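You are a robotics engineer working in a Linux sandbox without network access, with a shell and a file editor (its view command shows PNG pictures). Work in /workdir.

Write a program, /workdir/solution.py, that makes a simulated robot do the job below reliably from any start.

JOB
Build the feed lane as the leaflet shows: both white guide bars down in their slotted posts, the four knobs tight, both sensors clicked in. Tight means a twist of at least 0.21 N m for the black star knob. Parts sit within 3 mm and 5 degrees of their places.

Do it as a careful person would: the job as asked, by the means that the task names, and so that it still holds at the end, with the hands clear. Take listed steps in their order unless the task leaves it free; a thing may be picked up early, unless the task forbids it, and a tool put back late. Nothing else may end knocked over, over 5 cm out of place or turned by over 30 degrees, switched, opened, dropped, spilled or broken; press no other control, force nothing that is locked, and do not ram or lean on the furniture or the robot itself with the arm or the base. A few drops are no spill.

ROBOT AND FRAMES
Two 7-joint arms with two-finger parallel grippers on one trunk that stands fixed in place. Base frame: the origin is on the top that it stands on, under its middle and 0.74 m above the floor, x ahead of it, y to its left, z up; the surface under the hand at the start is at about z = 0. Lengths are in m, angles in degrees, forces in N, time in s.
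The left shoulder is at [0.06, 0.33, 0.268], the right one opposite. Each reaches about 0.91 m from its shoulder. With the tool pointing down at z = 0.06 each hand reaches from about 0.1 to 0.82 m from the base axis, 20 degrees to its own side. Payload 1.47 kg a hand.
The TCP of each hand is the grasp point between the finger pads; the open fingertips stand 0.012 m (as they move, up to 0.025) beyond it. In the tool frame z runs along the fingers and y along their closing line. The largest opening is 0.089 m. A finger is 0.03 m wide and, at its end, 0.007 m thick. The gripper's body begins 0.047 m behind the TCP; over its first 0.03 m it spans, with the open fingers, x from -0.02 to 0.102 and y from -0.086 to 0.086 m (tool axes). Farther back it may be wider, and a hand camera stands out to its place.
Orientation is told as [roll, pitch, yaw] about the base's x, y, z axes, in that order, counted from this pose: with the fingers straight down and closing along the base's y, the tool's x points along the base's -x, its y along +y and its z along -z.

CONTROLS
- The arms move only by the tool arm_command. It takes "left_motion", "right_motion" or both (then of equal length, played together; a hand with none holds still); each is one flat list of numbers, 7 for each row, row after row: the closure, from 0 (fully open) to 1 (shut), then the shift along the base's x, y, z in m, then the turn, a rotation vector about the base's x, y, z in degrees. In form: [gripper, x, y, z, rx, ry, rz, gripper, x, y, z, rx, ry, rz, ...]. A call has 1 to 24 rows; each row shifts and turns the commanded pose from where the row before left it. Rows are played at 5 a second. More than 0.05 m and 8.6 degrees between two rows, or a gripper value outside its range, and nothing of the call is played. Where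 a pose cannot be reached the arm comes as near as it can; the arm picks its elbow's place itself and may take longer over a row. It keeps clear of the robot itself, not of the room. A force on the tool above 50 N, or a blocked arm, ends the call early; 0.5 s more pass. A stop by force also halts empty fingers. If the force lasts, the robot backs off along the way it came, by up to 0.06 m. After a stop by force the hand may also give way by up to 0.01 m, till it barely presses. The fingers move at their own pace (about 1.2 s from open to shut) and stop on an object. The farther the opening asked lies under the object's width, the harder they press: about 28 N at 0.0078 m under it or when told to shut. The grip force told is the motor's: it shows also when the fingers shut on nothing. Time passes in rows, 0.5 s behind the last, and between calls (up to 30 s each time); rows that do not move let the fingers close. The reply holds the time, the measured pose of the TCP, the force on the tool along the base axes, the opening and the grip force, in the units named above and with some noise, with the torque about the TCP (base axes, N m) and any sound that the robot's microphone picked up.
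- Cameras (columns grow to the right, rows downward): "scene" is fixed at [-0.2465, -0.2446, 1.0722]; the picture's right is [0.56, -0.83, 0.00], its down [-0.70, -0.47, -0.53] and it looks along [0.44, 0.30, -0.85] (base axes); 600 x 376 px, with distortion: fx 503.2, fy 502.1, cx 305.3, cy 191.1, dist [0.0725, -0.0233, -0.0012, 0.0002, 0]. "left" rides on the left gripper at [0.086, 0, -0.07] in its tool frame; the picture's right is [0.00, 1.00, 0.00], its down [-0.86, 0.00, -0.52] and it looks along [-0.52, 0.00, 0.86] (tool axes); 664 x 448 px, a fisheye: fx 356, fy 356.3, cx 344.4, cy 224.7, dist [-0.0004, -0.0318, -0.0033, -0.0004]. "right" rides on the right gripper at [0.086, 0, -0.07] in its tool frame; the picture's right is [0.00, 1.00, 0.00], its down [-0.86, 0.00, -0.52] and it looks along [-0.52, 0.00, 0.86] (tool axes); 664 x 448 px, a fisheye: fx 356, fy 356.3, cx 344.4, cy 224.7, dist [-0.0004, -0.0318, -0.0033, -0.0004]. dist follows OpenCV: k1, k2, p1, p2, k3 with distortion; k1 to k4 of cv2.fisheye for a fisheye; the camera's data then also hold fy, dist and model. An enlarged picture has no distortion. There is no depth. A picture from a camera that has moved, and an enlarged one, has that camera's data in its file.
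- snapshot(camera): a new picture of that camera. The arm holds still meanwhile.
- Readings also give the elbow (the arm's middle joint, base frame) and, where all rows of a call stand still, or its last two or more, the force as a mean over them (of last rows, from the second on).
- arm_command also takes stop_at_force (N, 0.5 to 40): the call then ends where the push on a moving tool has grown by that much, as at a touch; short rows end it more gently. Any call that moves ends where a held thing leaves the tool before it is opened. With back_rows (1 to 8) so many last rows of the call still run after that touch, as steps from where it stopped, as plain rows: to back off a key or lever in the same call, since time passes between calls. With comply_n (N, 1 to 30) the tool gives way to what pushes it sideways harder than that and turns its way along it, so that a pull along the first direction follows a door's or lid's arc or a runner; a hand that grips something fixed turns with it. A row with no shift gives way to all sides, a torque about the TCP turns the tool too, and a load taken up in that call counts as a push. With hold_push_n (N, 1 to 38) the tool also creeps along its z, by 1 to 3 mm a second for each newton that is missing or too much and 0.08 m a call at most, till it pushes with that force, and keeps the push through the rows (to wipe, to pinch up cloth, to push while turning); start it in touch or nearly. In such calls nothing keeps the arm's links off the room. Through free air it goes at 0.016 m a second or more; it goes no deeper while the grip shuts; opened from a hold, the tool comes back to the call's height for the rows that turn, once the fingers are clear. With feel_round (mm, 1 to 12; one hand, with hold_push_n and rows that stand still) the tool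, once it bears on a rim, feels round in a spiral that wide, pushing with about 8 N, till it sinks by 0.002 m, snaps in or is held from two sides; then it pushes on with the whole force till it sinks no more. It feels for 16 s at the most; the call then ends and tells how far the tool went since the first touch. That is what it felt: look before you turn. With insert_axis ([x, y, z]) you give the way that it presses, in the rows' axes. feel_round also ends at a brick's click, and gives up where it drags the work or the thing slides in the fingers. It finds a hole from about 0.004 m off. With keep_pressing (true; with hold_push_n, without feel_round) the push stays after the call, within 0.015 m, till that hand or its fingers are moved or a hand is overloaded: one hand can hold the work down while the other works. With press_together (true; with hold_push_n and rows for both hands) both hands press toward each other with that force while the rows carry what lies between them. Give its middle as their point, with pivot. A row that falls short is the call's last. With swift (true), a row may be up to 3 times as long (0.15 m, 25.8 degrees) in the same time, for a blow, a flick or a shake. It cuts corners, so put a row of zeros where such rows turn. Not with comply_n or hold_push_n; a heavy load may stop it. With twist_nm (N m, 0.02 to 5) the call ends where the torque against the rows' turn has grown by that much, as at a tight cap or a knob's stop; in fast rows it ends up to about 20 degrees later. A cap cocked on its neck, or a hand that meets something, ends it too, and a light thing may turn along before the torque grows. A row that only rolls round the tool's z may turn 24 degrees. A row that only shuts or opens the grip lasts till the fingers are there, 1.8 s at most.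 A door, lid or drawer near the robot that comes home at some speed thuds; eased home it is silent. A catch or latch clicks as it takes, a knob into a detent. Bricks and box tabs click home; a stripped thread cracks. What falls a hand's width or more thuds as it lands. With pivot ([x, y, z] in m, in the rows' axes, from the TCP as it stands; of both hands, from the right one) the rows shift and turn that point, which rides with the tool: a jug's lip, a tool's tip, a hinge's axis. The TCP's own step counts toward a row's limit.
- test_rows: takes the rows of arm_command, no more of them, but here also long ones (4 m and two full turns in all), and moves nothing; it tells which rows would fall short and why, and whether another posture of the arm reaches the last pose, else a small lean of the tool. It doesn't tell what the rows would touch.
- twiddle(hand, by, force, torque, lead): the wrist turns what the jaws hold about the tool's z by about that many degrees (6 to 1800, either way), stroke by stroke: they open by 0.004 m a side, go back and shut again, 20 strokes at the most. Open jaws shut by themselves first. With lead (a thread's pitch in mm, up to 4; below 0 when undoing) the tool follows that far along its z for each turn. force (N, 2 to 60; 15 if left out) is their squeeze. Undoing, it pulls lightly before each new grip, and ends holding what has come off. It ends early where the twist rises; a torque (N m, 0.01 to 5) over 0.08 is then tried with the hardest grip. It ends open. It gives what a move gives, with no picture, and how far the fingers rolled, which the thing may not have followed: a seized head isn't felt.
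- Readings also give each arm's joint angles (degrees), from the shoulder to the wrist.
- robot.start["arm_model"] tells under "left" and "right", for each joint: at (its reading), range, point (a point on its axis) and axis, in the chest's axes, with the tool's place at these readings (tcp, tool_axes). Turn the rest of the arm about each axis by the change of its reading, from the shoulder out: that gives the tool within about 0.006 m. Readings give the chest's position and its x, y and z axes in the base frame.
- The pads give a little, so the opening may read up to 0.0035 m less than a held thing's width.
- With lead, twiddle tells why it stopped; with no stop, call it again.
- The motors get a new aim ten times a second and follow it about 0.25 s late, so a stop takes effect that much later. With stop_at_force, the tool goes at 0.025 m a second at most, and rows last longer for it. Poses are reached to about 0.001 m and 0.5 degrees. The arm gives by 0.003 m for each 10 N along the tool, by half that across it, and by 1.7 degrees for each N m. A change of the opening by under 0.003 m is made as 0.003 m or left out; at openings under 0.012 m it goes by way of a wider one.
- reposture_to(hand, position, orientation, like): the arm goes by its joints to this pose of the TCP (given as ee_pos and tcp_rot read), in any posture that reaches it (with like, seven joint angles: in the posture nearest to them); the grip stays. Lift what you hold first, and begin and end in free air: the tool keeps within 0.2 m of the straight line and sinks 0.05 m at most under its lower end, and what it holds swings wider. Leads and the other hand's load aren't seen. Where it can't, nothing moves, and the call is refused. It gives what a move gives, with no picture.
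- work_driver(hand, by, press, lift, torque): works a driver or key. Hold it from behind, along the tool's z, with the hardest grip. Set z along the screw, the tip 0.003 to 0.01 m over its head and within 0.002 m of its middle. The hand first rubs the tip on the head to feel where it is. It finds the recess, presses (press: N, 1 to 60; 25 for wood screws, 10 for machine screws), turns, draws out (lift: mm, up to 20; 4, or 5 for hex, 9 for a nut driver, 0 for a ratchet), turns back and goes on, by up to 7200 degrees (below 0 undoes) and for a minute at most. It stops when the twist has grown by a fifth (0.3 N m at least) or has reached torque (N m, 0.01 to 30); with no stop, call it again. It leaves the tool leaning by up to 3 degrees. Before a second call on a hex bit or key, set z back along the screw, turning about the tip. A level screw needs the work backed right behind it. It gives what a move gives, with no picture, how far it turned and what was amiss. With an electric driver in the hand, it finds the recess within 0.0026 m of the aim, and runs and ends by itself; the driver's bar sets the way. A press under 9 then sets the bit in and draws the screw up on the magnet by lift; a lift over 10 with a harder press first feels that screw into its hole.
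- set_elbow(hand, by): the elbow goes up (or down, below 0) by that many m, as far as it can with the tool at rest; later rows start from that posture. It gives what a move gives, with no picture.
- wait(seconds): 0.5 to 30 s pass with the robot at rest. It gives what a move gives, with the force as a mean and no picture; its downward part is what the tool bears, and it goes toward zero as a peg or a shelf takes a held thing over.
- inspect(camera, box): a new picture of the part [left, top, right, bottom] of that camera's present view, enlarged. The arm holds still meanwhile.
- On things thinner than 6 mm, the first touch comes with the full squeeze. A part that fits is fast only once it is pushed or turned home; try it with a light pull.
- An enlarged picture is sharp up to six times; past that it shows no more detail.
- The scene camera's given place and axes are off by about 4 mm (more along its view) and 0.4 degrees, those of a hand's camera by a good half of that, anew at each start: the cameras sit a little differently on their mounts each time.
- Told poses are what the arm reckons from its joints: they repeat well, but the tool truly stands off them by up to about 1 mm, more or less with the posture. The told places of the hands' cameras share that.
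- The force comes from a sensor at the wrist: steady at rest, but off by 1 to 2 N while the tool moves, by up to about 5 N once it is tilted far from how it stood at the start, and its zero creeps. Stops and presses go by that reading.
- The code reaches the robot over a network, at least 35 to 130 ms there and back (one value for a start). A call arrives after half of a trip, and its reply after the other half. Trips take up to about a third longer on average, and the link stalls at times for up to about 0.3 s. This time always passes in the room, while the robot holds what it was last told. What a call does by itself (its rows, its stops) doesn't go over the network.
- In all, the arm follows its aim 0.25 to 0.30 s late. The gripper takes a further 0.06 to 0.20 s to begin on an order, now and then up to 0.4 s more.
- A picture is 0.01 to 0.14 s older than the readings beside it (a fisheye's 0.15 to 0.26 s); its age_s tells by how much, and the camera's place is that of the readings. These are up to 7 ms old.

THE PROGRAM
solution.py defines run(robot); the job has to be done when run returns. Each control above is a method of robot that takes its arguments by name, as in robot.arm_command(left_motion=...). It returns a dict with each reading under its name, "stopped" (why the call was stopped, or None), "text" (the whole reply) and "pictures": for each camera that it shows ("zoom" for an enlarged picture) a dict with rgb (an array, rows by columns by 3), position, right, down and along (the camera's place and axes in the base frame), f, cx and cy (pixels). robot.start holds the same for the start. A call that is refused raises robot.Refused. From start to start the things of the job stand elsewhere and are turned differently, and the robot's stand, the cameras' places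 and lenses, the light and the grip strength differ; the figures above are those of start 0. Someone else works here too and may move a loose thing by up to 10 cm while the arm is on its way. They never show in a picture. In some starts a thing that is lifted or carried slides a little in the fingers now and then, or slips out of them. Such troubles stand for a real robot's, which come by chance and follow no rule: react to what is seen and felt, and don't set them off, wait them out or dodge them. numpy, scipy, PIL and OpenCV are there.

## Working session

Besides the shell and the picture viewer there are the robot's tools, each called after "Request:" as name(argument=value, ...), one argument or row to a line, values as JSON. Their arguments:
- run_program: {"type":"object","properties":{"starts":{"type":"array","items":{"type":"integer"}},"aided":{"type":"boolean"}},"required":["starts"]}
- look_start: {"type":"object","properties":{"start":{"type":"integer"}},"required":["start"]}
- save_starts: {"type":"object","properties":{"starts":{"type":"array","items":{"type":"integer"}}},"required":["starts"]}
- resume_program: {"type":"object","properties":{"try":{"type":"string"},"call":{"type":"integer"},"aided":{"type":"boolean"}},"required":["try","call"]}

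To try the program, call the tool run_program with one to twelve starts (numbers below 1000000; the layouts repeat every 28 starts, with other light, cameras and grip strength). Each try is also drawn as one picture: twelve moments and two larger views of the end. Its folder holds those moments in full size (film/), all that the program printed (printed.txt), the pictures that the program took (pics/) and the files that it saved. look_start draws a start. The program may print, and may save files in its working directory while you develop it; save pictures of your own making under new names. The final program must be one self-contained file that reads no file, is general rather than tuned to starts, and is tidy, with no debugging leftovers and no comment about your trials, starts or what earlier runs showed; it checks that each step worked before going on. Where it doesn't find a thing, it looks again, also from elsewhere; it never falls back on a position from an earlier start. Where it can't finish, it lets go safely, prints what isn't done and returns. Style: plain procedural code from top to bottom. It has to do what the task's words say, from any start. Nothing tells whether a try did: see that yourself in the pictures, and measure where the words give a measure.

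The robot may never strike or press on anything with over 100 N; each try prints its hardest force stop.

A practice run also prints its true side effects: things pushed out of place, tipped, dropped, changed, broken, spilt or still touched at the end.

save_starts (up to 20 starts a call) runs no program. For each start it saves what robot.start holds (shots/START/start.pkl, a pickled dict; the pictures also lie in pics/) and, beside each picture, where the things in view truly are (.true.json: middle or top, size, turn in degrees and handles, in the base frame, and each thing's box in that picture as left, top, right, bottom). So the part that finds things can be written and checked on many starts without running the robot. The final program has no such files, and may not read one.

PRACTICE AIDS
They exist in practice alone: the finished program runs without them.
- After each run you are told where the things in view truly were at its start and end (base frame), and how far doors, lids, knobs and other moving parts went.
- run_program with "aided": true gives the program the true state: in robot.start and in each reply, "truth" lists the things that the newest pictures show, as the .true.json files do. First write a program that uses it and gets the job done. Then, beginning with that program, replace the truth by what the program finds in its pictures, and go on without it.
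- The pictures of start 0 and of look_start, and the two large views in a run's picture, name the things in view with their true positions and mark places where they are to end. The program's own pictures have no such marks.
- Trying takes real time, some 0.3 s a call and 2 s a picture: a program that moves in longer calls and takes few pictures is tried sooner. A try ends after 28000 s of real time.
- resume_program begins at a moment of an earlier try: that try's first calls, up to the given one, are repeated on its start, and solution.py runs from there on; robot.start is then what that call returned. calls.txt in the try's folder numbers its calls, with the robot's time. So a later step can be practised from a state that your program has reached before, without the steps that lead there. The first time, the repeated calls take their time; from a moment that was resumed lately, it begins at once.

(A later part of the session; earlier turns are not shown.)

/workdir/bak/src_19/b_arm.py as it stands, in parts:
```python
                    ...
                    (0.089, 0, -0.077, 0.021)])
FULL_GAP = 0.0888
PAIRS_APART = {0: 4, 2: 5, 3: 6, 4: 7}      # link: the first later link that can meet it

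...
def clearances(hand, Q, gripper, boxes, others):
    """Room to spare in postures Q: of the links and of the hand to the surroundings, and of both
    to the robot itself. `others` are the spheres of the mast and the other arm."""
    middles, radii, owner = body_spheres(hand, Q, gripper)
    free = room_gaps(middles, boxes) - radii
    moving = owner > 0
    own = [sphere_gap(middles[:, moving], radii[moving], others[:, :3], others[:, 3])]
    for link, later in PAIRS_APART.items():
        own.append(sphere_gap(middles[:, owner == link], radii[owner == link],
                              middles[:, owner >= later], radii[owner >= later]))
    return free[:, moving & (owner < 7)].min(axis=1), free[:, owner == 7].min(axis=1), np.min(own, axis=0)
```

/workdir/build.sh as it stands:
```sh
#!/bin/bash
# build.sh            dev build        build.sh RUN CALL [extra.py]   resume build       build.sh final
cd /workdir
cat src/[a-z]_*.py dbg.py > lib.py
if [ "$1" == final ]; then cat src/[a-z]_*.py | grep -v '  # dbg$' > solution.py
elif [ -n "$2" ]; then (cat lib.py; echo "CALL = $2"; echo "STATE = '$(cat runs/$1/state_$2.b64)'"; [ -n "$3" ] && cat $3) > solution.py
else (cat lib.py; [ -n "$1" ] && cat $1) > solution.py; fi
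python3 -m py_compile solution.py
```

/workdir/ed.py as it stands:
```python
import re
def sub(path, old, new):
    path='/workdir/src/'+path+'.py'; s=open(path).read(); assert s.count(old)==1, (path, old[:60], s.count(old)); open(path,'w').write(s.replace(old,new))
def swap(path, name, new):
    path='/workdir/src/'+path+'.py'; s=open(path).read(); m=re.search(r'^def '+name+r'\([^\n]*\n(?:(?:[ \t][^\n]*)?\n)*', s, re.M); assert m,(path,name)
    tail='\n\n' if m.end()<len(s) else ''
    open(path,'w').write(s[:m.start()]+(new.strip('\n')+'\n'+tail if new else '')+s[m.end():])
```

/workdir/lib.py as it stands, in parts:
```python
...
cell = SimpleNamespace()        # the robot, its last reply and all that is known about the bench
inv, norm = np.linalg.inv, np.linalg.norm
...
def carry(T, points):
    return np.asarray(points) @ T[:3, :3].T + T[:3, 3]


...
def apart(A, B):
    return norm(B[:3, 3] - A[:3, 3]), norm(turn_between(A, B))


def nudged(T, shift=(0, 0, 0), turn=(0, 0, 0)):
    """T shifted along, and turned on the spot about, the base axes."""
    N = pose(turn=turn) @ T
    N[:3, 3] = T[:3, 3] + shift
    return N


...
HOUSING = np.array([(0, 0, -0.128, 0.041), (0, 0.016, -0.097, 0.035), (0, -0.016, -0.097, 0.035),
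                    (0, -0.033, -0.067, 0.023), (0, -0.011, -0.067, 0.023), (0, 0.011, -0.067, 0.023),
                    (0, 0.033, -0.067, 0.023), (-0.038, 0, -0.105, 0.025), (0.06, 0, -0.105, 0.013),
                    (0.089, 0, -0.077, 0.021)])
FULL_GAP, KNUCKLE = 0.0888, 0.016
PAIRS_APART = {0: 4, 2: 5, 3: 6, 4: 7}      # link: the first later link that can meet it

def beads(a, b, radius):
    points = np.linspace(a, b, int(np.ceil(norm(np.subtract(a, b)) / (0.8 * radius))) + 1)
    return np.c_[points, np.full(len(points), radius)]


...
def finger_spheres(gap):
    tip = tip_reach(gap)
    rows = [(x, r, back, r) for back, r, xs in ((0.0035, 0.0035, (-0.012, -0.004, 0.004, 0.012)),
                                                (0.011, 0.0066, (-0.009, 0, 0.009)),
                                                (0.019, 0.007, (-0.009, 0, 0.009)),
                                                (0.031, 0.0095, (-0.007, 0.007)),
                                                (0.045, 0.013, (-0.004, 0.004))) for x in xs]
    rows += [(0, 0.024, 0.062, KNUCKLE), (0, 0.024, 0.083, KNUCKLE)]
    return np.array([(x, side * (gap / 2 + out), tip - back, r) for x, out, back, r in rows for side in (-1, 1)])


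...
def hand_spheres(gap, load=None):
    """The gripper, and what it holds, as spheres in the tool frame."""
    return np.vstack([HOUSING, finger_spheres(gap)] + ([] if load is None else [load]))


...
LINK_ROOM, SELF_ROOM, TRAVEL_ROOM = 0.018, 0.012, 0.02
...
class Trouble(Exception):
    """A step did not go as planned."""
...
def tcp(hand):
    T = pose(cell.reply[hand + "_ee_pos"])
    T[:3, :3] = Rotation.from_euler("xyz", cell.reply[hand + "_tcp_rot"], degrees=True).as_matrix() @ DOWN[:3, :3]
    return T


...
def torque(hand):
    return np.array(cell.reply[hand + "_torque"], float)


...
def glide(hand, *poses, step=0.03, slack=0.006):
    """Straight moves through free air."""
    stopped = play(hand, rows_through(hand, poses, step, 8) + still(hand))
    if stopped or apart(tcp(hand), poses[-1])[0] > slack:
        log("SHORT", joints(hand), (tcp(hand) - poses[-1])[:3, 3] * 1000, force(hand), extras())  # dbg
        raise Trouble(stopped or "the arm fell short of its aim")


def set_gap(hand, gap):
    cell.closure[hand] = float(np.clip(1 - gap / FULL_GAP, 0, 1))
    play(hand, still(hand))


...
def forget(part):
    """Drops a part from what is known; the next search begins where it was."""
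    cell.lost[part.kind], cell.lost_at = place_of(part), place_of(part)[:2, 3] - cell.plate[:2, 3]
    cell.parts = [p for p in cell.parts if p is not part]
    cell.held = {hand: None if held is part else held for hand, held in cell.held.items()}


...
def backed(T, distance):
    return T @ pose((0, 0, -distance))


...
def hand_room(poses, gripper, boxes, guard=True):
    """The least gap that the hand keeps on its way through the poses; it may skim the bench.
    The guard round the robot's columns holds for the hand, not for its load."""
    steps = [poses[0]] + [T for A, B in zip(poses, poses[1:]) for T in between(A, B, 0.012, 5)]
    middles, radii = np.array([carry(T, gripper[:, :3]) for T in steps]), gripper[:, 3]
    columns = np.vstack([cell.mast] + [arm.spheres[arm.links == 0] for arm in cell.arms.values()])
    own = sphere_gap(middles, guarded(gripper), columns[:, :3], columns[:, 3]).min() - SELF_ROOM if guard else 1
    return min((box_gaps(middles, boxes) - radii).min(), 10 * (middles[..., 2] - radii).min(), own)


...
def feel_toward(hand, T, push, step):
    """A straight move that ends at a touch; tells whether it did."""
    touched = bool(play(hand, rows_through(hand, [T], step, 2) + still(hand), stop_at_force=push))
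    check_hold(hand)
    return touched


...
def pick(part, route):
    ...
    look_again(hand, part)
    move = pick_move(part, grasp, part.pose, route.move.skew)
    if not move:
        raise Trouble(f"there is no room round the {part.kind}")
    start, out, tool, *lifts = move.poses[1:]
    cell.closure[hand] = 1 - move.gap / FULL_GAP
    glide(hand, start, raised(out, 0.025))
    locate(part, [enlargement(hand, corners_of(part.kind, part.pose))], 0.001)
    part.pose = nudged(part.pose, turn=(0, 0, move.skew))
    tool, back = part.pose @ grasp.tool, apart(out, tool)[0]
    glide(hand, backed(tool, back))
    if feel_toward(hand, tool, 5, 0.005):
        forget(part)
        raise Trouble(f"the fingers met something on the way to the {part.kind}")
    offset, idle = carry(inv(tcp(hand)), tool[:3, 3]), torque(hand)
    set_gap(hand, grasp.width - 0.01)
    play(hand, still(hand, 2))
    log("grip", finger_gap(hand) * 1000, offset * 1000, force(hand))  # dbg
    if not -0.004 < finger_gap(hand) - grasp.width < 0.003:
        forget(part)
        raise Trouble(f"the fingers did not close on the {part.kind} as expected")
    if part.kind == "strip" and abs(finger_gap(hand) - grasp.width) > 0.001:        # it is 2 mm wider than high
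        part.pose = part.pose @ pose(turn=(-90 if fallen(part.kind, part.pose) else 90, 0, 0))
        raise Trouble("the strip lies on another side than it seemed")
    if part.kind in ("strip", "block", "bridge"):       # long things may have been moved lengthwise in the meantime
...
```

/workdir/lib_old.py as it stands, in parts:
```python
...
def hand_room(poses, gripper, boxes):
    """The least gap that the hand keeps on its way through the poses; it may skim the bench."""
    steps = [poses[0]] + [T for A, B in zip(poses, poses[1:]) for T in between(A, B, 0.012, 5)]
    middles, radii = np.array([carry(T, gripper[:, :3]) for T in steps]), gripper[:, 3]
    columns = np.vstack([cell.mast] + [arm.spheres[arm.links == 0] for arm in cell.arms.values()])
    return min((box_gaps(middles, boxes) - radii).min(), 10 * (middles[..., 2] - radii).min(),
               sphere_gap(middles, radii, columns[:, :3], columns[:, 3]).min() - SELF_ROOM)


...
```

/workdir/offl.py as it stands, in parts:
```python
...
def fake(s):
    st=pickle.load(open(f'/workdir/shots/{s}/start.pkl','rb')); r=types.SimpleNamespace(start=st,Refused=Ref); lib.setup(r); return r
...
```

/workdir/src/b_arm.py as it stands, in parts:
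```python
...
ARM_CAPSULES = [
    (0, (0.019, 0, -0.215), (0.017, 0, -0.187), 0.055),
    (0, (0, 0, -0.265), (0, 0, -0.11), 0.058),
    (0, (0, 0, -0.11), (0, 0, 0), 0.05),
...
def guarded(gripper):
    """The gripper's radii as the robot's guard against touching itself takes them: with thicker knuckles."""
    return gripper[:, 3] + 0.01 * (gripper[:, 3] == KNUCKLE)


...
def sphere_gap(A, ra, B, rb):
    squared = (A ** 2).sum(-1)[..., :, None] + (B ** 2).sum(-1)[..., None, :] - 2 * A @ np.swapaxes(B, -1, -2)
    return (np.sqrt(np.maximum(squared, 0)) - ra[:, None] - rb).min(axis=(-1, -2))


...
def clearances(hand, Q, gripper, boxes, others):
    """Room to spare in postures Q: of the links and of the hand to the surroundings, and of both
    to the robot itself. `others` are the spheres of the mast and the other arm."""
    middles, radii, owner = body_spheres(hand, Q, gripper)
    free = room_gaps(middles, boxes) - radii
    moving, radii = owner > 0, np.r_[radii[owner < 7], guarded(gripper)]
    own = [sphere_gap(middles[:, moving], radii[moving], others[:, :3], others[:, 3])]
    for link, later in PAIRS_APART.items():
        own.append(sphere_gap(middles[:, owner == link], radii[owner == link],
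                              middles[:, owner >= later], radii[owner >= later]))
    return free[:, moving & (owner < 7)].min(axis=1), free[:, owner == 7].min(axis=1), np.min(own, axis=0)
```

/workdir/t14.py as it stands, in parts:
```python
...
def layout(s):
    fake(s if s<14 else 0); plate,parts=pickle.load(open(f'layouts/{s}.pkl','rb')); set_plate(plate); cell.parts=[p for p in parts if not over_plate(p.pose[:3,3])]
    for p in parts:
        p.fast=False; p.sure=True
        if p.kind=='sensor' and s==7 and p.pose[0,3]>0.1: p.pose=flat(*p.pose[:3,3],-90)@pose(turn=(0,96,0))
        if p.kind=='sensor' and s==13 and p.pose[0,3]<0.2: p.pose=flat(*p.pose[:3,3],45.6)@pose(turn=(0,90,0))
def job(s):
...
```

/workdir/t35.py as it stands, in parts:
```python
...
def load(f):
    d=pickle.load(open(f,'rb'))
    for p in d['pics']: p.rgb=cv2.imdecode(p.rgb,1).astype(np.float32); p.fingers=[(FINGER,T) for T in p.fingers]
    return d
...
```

```bash
cd /workdir && cp -r src bak/src_29 && cat > /tmp/e1.py <<'EOF'
import sys; sys.path.insert(0,'/workdir')
from ed import *
sub('b_arm', '''                    (0, -0.033, -0.067, 0.023), (0, -0.011, -0.067, 0.023), (0, 0.011, -0.067, 0.023),
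                    (0, 0.033, -0.067, 0.023), (-0.038, 0, -0.105, 0.025), (0.06, 0, -0.105, 0.013),
                    (0.089, 0, -0.077, 0.021)])
FULL_GAP, KNUCKLE = 0.0888, 0.016
''', '''                    *((x, y, -0.063, 0.016) for x in (-0.005, 0.013) for y in (-0.035, -0.012, 0.012, 0.035)),
                    (-0.038, 0, -0.105, 0.025), (0.06, 0, -0.105, 0.013), (0.089, 0, -0.077, 0.021)])
FULL_GAP, KNUCKLE = 0.0888, 0.0101
''')
sub('b_arm', '''    rows += [(0, 0.024, 0.062, KNUCKLE), (0, 0.024, 0.083, KNUCKLE)]
    return np.array([(x, side * (gap / 2 + out), tip - back, r) for x, out, back, r in rows for side in (-1, 1)])
''', '''    rows = [(x, gap / 2 + out, tip - back, r) for x, out, back, r in rows + [(0, 0.025, 0.0615, 0.01)]]
    swing = np.arcsin((gap / 2 - 0.009) / 0.055) + 0.43         # of the outer link, whose elbow stands out
    rows += [(0, 0.037 + length * np.sin(swing), length * np.cos(swing) - 0.091, KNUCKLE) for length in (0.03, 0.046)]
    return np.array([(x, side * y, z, r) for x, y, z, r in rows for side in (-1, 1)])
''')
EOF
python3 /tmp/e1.py; ./build.sh; cat > t74.py <<'EOF'
from devp import *
from scipy.optimize import minimize
fake(4); B=[b for b in pickle.load(open('guardB.pkl','rb')) if b[2]]
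axis=cell.arms['right'].points[0]
Ts=np.array([b[0] for b in B]); gaps=np.array([b[1] for b in B]); G=np.array([hand_spheres(g) for g in gaps]); az=np.array([b[4] for b in B])
print(len(B),np.unique(gaps,return_counts=True))
M=np.einsum('nij,nkj->nki',Ts[:,:3,:3],G[:,:,:3])+Ts[:,None,:3,3]-axis
def model(p,kn,arg=False):
    col=np.vstack([beads((p[0],0,p[1]),(p[2],0,p[3]),p[4]),beads((0,0,-.265),(0,0,-.11),p[5]),beads((0,0,-.11),(0,0,0),p[6])])
    D=(norm(M[:,:,None]-col[:,:3],axis=-1)-col[:,3]-(G[:,:,3]+kn*(G[:,:,3]==KNUCKLE))[...,None]).min(axis=2)-SELF_ROOM
    return D.argmin(axis=1) if arg else D.min(axis=1)
x0=np.array([19,-215,17,-187,55,58,50])
for kn in (0,.003,.006,.01):
    def loss(x): d=model(x/1000,kn)*1000; return np.mean(np.where(d>0,30*d,-d))
    d=model(x0/1000,kn)*1000; print('old col',kn,np.percentile(d,[0,5,25,50,75,95,99,100]).round(1),(d>0).mean())
    r=minimize(loss,x0,method='Nelder-Mead',options=dict(maxfev=500,initial_simplex=x0+np.vstack([np.zeros(7),np.eye(7)*4])))
    d=model(r.x/1000,kn)*1000; print(kn,r.x.round(1),np.percentile(d,[0,5,25,50,75,95,99,100]).round(1),(d>0).mean(),np.median(d[abs(az)<25]))
    if kn==0:
        a=model(r.x/1000,kn,True)
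        for i in np.unique(a): print('  ',G[0,i],(a==i).sum(),np.percentile(d[a==i],[0,50,100]).round(1))
EOF
OMP_NUM_THREADS=1 python3 t74.py; DZ=0.004 DY=-0.001 OMP_NUM_THREADS=1 python3 t73.py
```

```text
718 (array([0.   , 0.03 , 0.048]), array([239, 240, 239]))
old col 0 [-18.2 -11.5  -6.6  -4.1  -2.1   0.    1.3  12.3] 0.057103064066852366
0 [  19.3 -214.6   17.3 -188.5   55.2   58.4   48. ] [-18.6 -11.7  -7.   -4.3  -2.4  -0.2   1.1  11.9] 0.03203342618384401 -3.265762655396201
   [-0.005 -0.035 -0.063  0.016] 2 [-2.1 -1.6 -1. ]
   [ 0.013  0.035 -0.063  0.016] 2 [-2.9 -1.6 -0.2]
   [-0.038  0.    -0.105  0.025] 15 [-11.3  -4.7   6.4]
   [ 0.089  0.    -0.077  0.021] 132 [-18.6  -8.   11.9]
   [-0.012 -0.004  0.021  0.004] 73 [-16.2  -3.3   0.3]
   [-0.012  0.004  0.021  0.004] 65 [-16.   -3.2   1.2]
   [-0.004  0.004  0.021  0.004] 2 [-6.  -4.8 -3.5]
   [0.004 0.004 0.021 0.004] 1 [-6.6 -6.6 -6.6]
   [ 0.012 -0.004  0.021  0.004] 40 [-10.8  -2.8   1. ]
   [0.012 0.004 0.021 0.004] 41 [-11.4  -1.8   1.1]
   [-0.009 -0.007  0.013  0.007] 38 [-7.2 -3.  -0.1]
   [-0.009  0.007  0.013  0.007] 35 [-13.8  -3.7  -0.2]
   [ 0.    -0.007  0.013  0.007] 4 [-3.3 -2.8 -1.2]
   [0.    0.007 0.013 0.007] 5 [-4.  -2.1 -0.7]
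   [ 0.009 -0.007  0.013  0.007] 32 [-10.3  -3.4  -0. ]
   [0.009 0.007 0.013 0.007] 36 [-10.1  -3.5   0.1]
   [-0.009 -0.007  0.005  0.007] 1 [-3.3 -3.3 -3.3]
   [-0.009  0.007  0.005  0.007] 1 [-4.2 -4.2 -4.2]
   [0.009 0.007 0.005 0.007] 1 [-1.3 -1.3 -1.3]
   [-0.007 -0.009 -0.007  0.009] 6 [-7.3 -4.2 -3. ]
   [-0.007  0.009 -0.007  0.009] 3 [-7.6 -6.1 -3.5]
   [ 0.007 -0.009 -0.007  0.009] 2 [-7.3 -5.6 -3.8]
   [ 0.007  0.009 -0.007  0.009] 1 [-0.4 -0.4 -0.4]
   [-0.004  0.013 -0.021  0.013] 4 [-5.4 -4.3 -3.7]
   [ 0.004  0.013 -0.021  0.013] 2 [-5.6 -2.9 -0.2]
   [ 0.    -0.049 -0.047  0.01 ] 98 [-15.2  -5.1   3.2]
   [ 0.     0.049 -0.047  0.01 ] 76 [-17.2  -4.7  -0.5]
old col 0.003 [-19.8 -12.5  -7.9  -5.3  -2.4   0.    1.2  12.3] 0.052924791086350974
0.003 [  19.1 -214.7   17.  -188.3   55.3   58.4   48.9] [-20.2 -12.8  -8.1  -5.6  -2.7  -0.2   1.   11.9] 0.03064066852367688 -4.072658905974913
old col 0.006 [-22.8 -14.3  -9.6  -6.   -2.5  -0.    1.2  12.3] 0.04874651810584958
0.006 [  19.  -214.7   16.9 -188.2   55.3   57.5   46.3] [-22.3 -13.8  -9.6  -5.7  -2.5  -0.2   1.1  12.8] 0.03203342618384401 -4.218227254762096
old col 0.01 [-26.8 -17.6 -12.4  -6.5  -2.6  -0.    1.1  12.3] 0.04735376044568245
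0.01 [  19.6 -215.1   17.7 -188.9   55.    57.4   49.9] [-26.2 -17.2 -12.3  -6.2  -2.7  -0.3   1.1  12.9] 0.03203342618384401 -4.592750641497655
```

View /workdir/pics/m1.png

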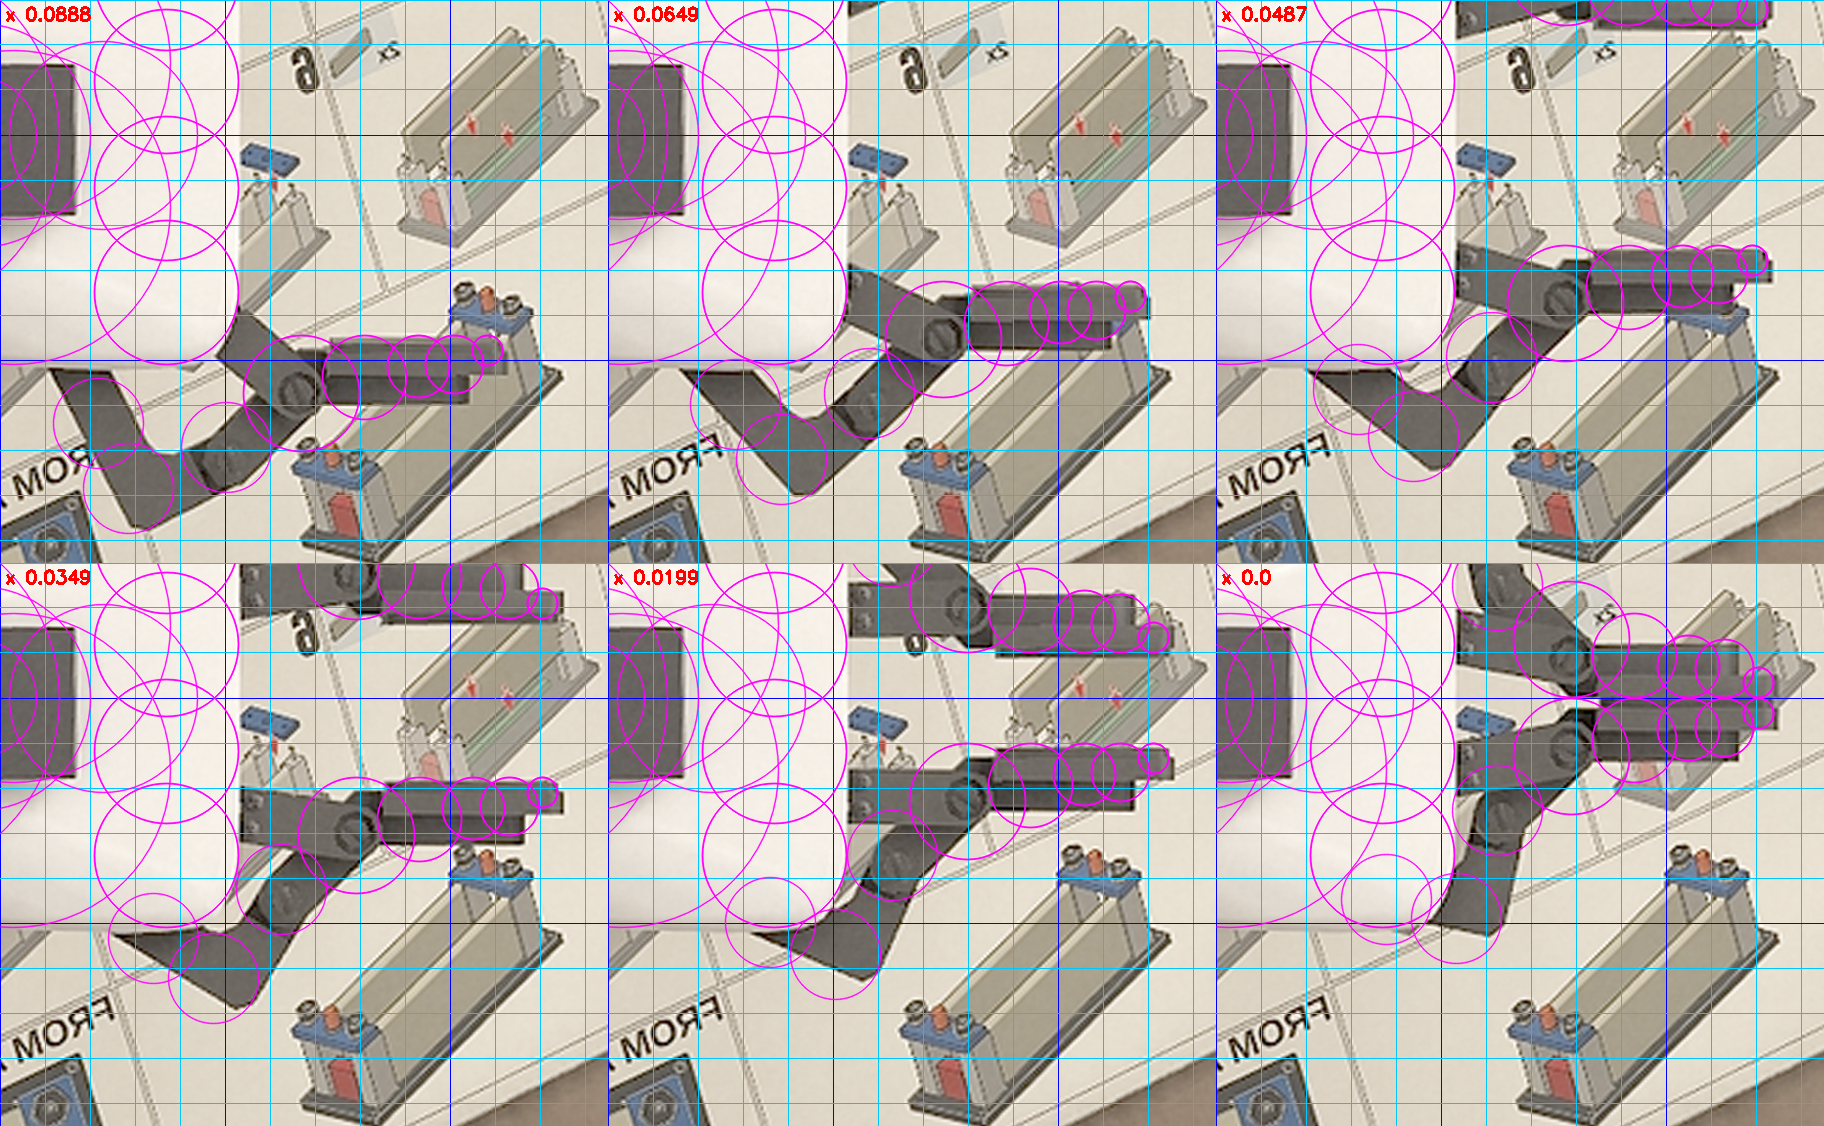

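```bash
cd /workdir && cat > /tmp/e1.py <<'EOF'
import sys; sys.path.insert(0,'/workdir')
from ed import *
sub('b_arm', 'FULL_GAP, KNUCKLE = 0.0888, 0.0101\n', 'FULL_GAP = 0.0888\n')
sub('b_arm', '/ 0.055) + 0.43 ', '/ 0.055) + 0.35 ')
sub('b_arm', '0.091, KNUCKLE) for length in (0.03, 0.046)]', '0.091, 0.0101) for length in (0.03, 0.0465)]')
swap('b_arm','guarded','')
sub('b_arm', '''    moving, radii = owner > 0, np.r_[radii[owner < 7], guarded(gripper)]
''', '''    moving = owner > 0
''')
sub('h_plan', 'sphere_gap(middles, guarded(gripper), columns', 'sphere_gap(middles, radii, columns')
sub('b_arm','(0.017, 0, -0.187), 0.055)','(0.017, 0, -0.188), 0.0553)')
sub('b_arm','(0, 0, -0.11), 0.058)','(0, 0, -0.11), 0.0584)')
sub('i_work','''    part.pose = nudged(part.pose, turn=(0, 0, move.skew))
    tool, back = part.pose @ grasp.tool, apart(out, tool)[0]
    glide(hand, backed(tool, back))
    if feel_toward(hand, tool, 5, 0.005):
        forget(part)
        raise Trouble(f"the fingers met something on the way to the {part.kind}")
    offset, idle = carry(inv(tcp(hand)), tool[:3, 3]), torque(hand)
    set_gap(hand, grasp.width - 0.01)
''','''    tool, back = nudged(part.pose, turn=(0, 0, move.skew)) @ grasp.tool, apart(out, tool)[0]
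    if hand_room([tcp(hand), backed(tool, back), tool], hand_spheres(move.gap), move.boxes) < 0:
        raise Trouble(f"there is no room round the {part.kind}")
    if feel_toward(hand, backed(tool, back), 5, 0.005) or feel_toward(hand, tool, 5, 0.005):
        forget(part)
        raise Trouble(f"the fingers met something on the way to the {part.kind}")
    offset, idle = carry(inv(tcp(hand)), tool[:3, 3]), torque(hand)
    set_gap(hand, grasp.width - 0.01)
    part.pose = nudged(part.pose, turn=(0, 0, move.skew))
''')
EOF
python3 /tmp/e1.py; sed -i 's/0.091, 0.0101)/0.091, 0.01)/' src/b_arm.py; grep -n "KNUCKLE\|guarded" src/*; ./build.sh; sed -i 's/^fake(4);/KNUCKLE=0.01; fake(4);/; s/for kn in (0,.003,.006,.01)/for kn in (0,)/; s/x0=np.array.*/x0=np.array([19,-215,17,-188,55.3,58.4,50])/' t74.py; OMP_NUM_THREADS=1 python3 t74.py | grep -v "0.00[47]\]"; sed -i "s/flat(\*p.pose\[:3,3\],45.6)@pose(turn=(0,90,0))/flat(*p.pose[:3,3],49)@pose(turn=(0,96,0))/" t14.py; (OMP_NUM_THREADS=1 timeout 560 python3 t14.py 13 0 1 2 3 4 5 6 > o1.txt 2>&1 &  OMP_NUM_THREADS=1 timeout 560 python3 t14.py 7 8 9 10 11 12 14 15 > o2.txt 2>&1; wait); cat o1.txt o2.txt
```

```text
718 (array([0.   , 0.03 , 0.048]), array([239, 240, 239]))
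old col 0 [-18.6 -11.4  -6.6  -3.8  -2.1  -0.2   1.   11.9] 0.034818941504178275
0 [  19.2 -214.7   17.3 -188.7   55.2   59.    45.8] [-19.3 -11.9  -7.   -4.   -2.2  -0.2   1.   11.3] 0.03203342618384401 -2.947738973695985
   [-0.005 -0.035 -0.063  0.016] 3 [-2.2 -1.   0.9]
   [ 0.013 -0.035 -0.063  0.016] 4 [-6.  -3.9  0.5]
   [ 0.013  0.035 -0.063  0.016] 3 [-3.  -1.4 -0.2]
   [-0.038  0.    -0.105  0.025] 15 [-11.9  -5.3   5.8]
   [ 0.089  0.    -0.077  0.021] 132 [-19.3  -8.4  11.3]
   [-0.007 -0.009 -0.007  0.009] 5 [-7.2 -4.3 -3.1]
   [-0.007  0.009 -0.007  0.009] 3 [-7.5 -6.1 -3.5]
   [ 0.007 -0.009 -0.007  0.009] 2 [-7.3 -5.6 -3.9]
   [ 0.007  0.009 -0.007  0.009] 1 [-1. -1. -1.]
   [-0.004  0.013 -0.021  0.013] 4 [-5.5 -4.3 -3.8]
   [ 0.004  0.013 -0.021  0.013] 2 [-5.6 -2.9 -0.2]
   [ 0.    -0.046 -0.045  0.01 ] 90 [-13.1  -3.7   4.1]
   [ 0.     0.046 -0.045  0.01 ] 75 [-14.3  -3.6  -0.3]
13 stR stR blR AHEAD sensor (seL22*4>0.45,-0.10)[27]poR15 poR15 poR poL*2 [10]baR15 baR brR brR knR+r[10] knR+r knR+l knL+l seR36+r seR45+l 
0 stR stL blL AHEAD knob (baR>0.34,-0.07)AHEAD knob (poR>0.39,0.11)AHEAD knob (knR15*8>0.39,0.20)[177]poR*3 poL poL30 poL [9]baR baL15 brR brL15 knR+r knL+r (knL15*3>0.39,0.13)[32] knL+l[8] knL+l[6] seR36+r seL36+l*2 
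1 stR stR blL30 [7]poR poR30*4[15] poL [6]baR baL brR brL knR+r (knR15*2>0.45,-0.10)[19] knR+r[11] knR+l (seR>0.45,-0.10)[13] seR+r[8] seR35+l 
2 stL stL blR [4]poR poR30 poL poL baR baL brR15 brL knR+r[8] knR+r[7] knL+l knL+l seR36+r*2 (seR15>0.39,0.05)[7] seL45+l 
3 stL stL blL [7]poL poL poL15 poL30 [6]baL baL15 brR brL15 knL+l knR+l knL+l[7] knL+l[7] seL36+l (seL>0.39,0.12)[5] seL35+l*2 
4 stL stR blL30 poR poR poL poR*3 baR15 baR brR (brR30*3>0.27,0.05)[7] brR knR+r[11] knR+r knR+l knL+l (seR>0.45,-0.14)[5] seL35+l 7 stR stR blR AHEAD sensor <push seR28*2 [-0.036  0.021] tipz 0.024 z [-0.11  0.46 -0.88] xdot 0.1>[59]poR15 poR poR poR [6]baR15 baR15 brR brL knR+r[12] knR*3+r knR+l knL+l seR41+l (seR30*2>0.45,-0.14)[12] seR35+r 
8 stR stL blL30 poR poR15 poL baR baL brR brL knR*4+r[6] knL+l (knR30*3>0.45,-0.13)[8] knR+r 
9 stL (blR15*4>0.45,-0.04)[4] blR [12]poR poR poL poL [11]baR1 baL brR (brL45*4>0.45,0.15)[7] brL knL+r knL+r (knL15>0.45,0.06)[7] knL+l knL+r[11] (seL>0.45,-0.04)[9] seR46*8+r[39] seR45+l 
10 stL blL [6]poR poL poL15 poL [5]baR baL brR brL knR+r[5] knR+r knR+r[6] knL+l[5] (seR15*3>0.45,-0.04)[15] seR45+l (seR30>0.45,-0.04U)[11] seR+r 
11 stR stR blR [6]poR15 poR15 poR15 poL [5]baR baR brR brL knR+r[11] knR+r knL+l knL+l seR46+r seR+l 
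12 stR (stL15>0.45,-0.02) stR blR AHEAD knob (knL*3>0.45,-0.07)[10]poL poL poR poR15 baR baL brR brL knR+r knR+l[8] knL+l[5] knL+l (seR30>0.45,-0.07U)[12] seL+l (seR*2>0.45,-0.07)[12] seR35+r 
14 stR (stR>0.30,0.11) stR blR45*9[21] [5]poR15 poR15 poL poL [4]baR15 baR brR brL knR+r[10] knR+r knR+r (knL30>0.30,0.04)[6] knR+r (seR>0.45,-0.14)[6] seR35+r (seR22>0.45,-0.14)[4] seR35+r 
15 stR stR blR [5]poR poR15 poR poL [4]baR baL brR brL knR+r knR+r[12] knR+r 
```

```bash
cd /workdir && (OMP_NUM_THREADS=1 timeout 570 python3 t14.py 23 25 17 5 6 16 18 > o1.txt 2>&1 &  OMP_NUM_THREADS=1 timeout 570 python3 t14.py 19 20 21 22 24 26 27 > o2.txt 2>&1; wait); cat o1.txt; echo; cat o2.txt
```

```text
23 stL <push stL40*1 [0.006 0.064] tipz 0.012 z [-0.64  0.06 -0.77] xdot 0.0>[8] (stL15>0.45,0.15) stL blL [8]poR poR poL15 poL15 [8]baL baL brR brL knR+r knL+r (knR>0.45,0.10)[8] knL+l knL+l[13] seR35+r seR35+l 
25 stL stR blL30 AHEAD knob (knR>0.39,-0.12)[36]poR30 poR30*5[13] poR*2 poR [13]baR15 baR brR15 brL knR+r[7] knR+r knR+r knR+r[6] seR45+r (seR>0.39,-0.12)[7] seR45+r*2 
17 stL stL blL AHEAD sensor <push seL40*0 [0.04  0.149] tipz 0.022 z [-0.17 -0.62 -0.77] xdot 0.0>[43]poR poL poL15 poL [12]baR baL brR brL knL+r[4] knL+r knR+l knL+r[7] (seR45>0.30,-0.23)[4] seR45+r (seL>0.45,0.07)[10] seL45+l 
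5 stR stR blR*2 [7]poR poL poR [6]baR baL brR brL knR+r knL*4+r[24] knL+l knL+l seR36+r seR45+l 
6 stR <push stR40*2 [0.005 0.062] tipz 0.012 z [-0.64  0.05 -0.77] xdot 0.0>[8] (stR15>0.45,-0.23) stR blR [6]poR poR15 poL poL [5]baR baL brR15*2 brL knR+r knR+r[11] knL+l (knR15>0.30,0.04)[6] knR+l seR36+r (seR30*2>0.30,0.04U)[18] seR+l 
16 stL <push stL0*2 [0.001 0.114] tipz 0.003 z [ 0. -0. -1.] xdot 0.0>[11] <push stL0*0 [0.    0.024] tipz 0.003 z [ 0. -0. -1.] xdot 0.0> (stL>0.45,0.15) stL blL [5]poR (poR15>0.45,0.11)[7] poL15 poL (poR30*7>0.45,0.06)[9] poL baR baL brR brL knR+r knL+r knL+l (knL45*4>0.45,0.11)[20] knL+l[12] seL35+r (seL22>0.45,0.11)[9] seL35+l 
18 stR stL blR [9]poR poR15 poR poL [8]baR baR brR brR knR+r[11] knR+r knL+r (knL15>0.30,0.04)[7] knR+r seR35+r seR35+r 

19 stL <push stL40*1 [ 0.003 -0.032] tipz 0.012 z [-0.64 -0.06 -0.77] xdot 0.0> <push stL0*2 [ 0.002 -0.024] tipz 0.003 z [ 0.  0. -1.] xdot 0.0> (stL15>0.45,0.24)[4] stL blL [5]poR poR poL*2 poL15 [5]baL baL brR brL knL*3+r knL+l (knL15>0.30,-0.13)[6] knR+r knL+l[12] seL45+r (seL>0.45,0.11)[8] seL35+l 
20 stR stR blR [12]poR15 poL poL poL [11]baR baL brR brL knR+r[5] knR+r[5] knR+r knL+r[5] (seL>0.45,-0.06)[12] seR45+r (seL>0.45,-0.06)[6] seR45+r 
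21 stL stL blL [12]poR15 poL poR15 poL15 [12]baL baL brR brL knL+r knR+r knL+l knL+l[12] seL45+r seL35*3+l 
22 stL stL blL [6]poR poL*4 (poR15>0.45,0.10)[7] poL poL15 [5]baL baL brL brL knL+r knL+r knL+l knL*3+l[11] seL35+l (seR>0.30,-0.14)[7] seR45+r 
24 stR stR15 blR45 AHEAD sensor (seR>0.45,-0.06U)[14]poL poL poR poL*2 [5]baR baL brR brL (knR15>0.43,-0.14)[6] knR+l[10] knL+r knL+r (knR30*2>0.43,-0.14)[7] knR+r seR45+r seL+r 
26 stL stL blL [12]poR*2 poL15 poL30 poL [12]baR baL brR brL knL+r knR+r knL+r[8] knL+l (seL>0.45,-0.04)[18] seL45+r (seL22*4>0.45,0.07)[16] seL35+l 
27 stL stL blL*3 [9]poR poR*3 poL15 poL15 [8]baL baL brL brL knR+r knR+r knL+l[12] (knL30>0.45,0.11) knL+l seR35+l (seR>0.30,-0.13)[5] seL45+r 
```

```bash
cd /workdir && ./build.sh && cp -r src bak/src_30
```

```text
(no output)
```

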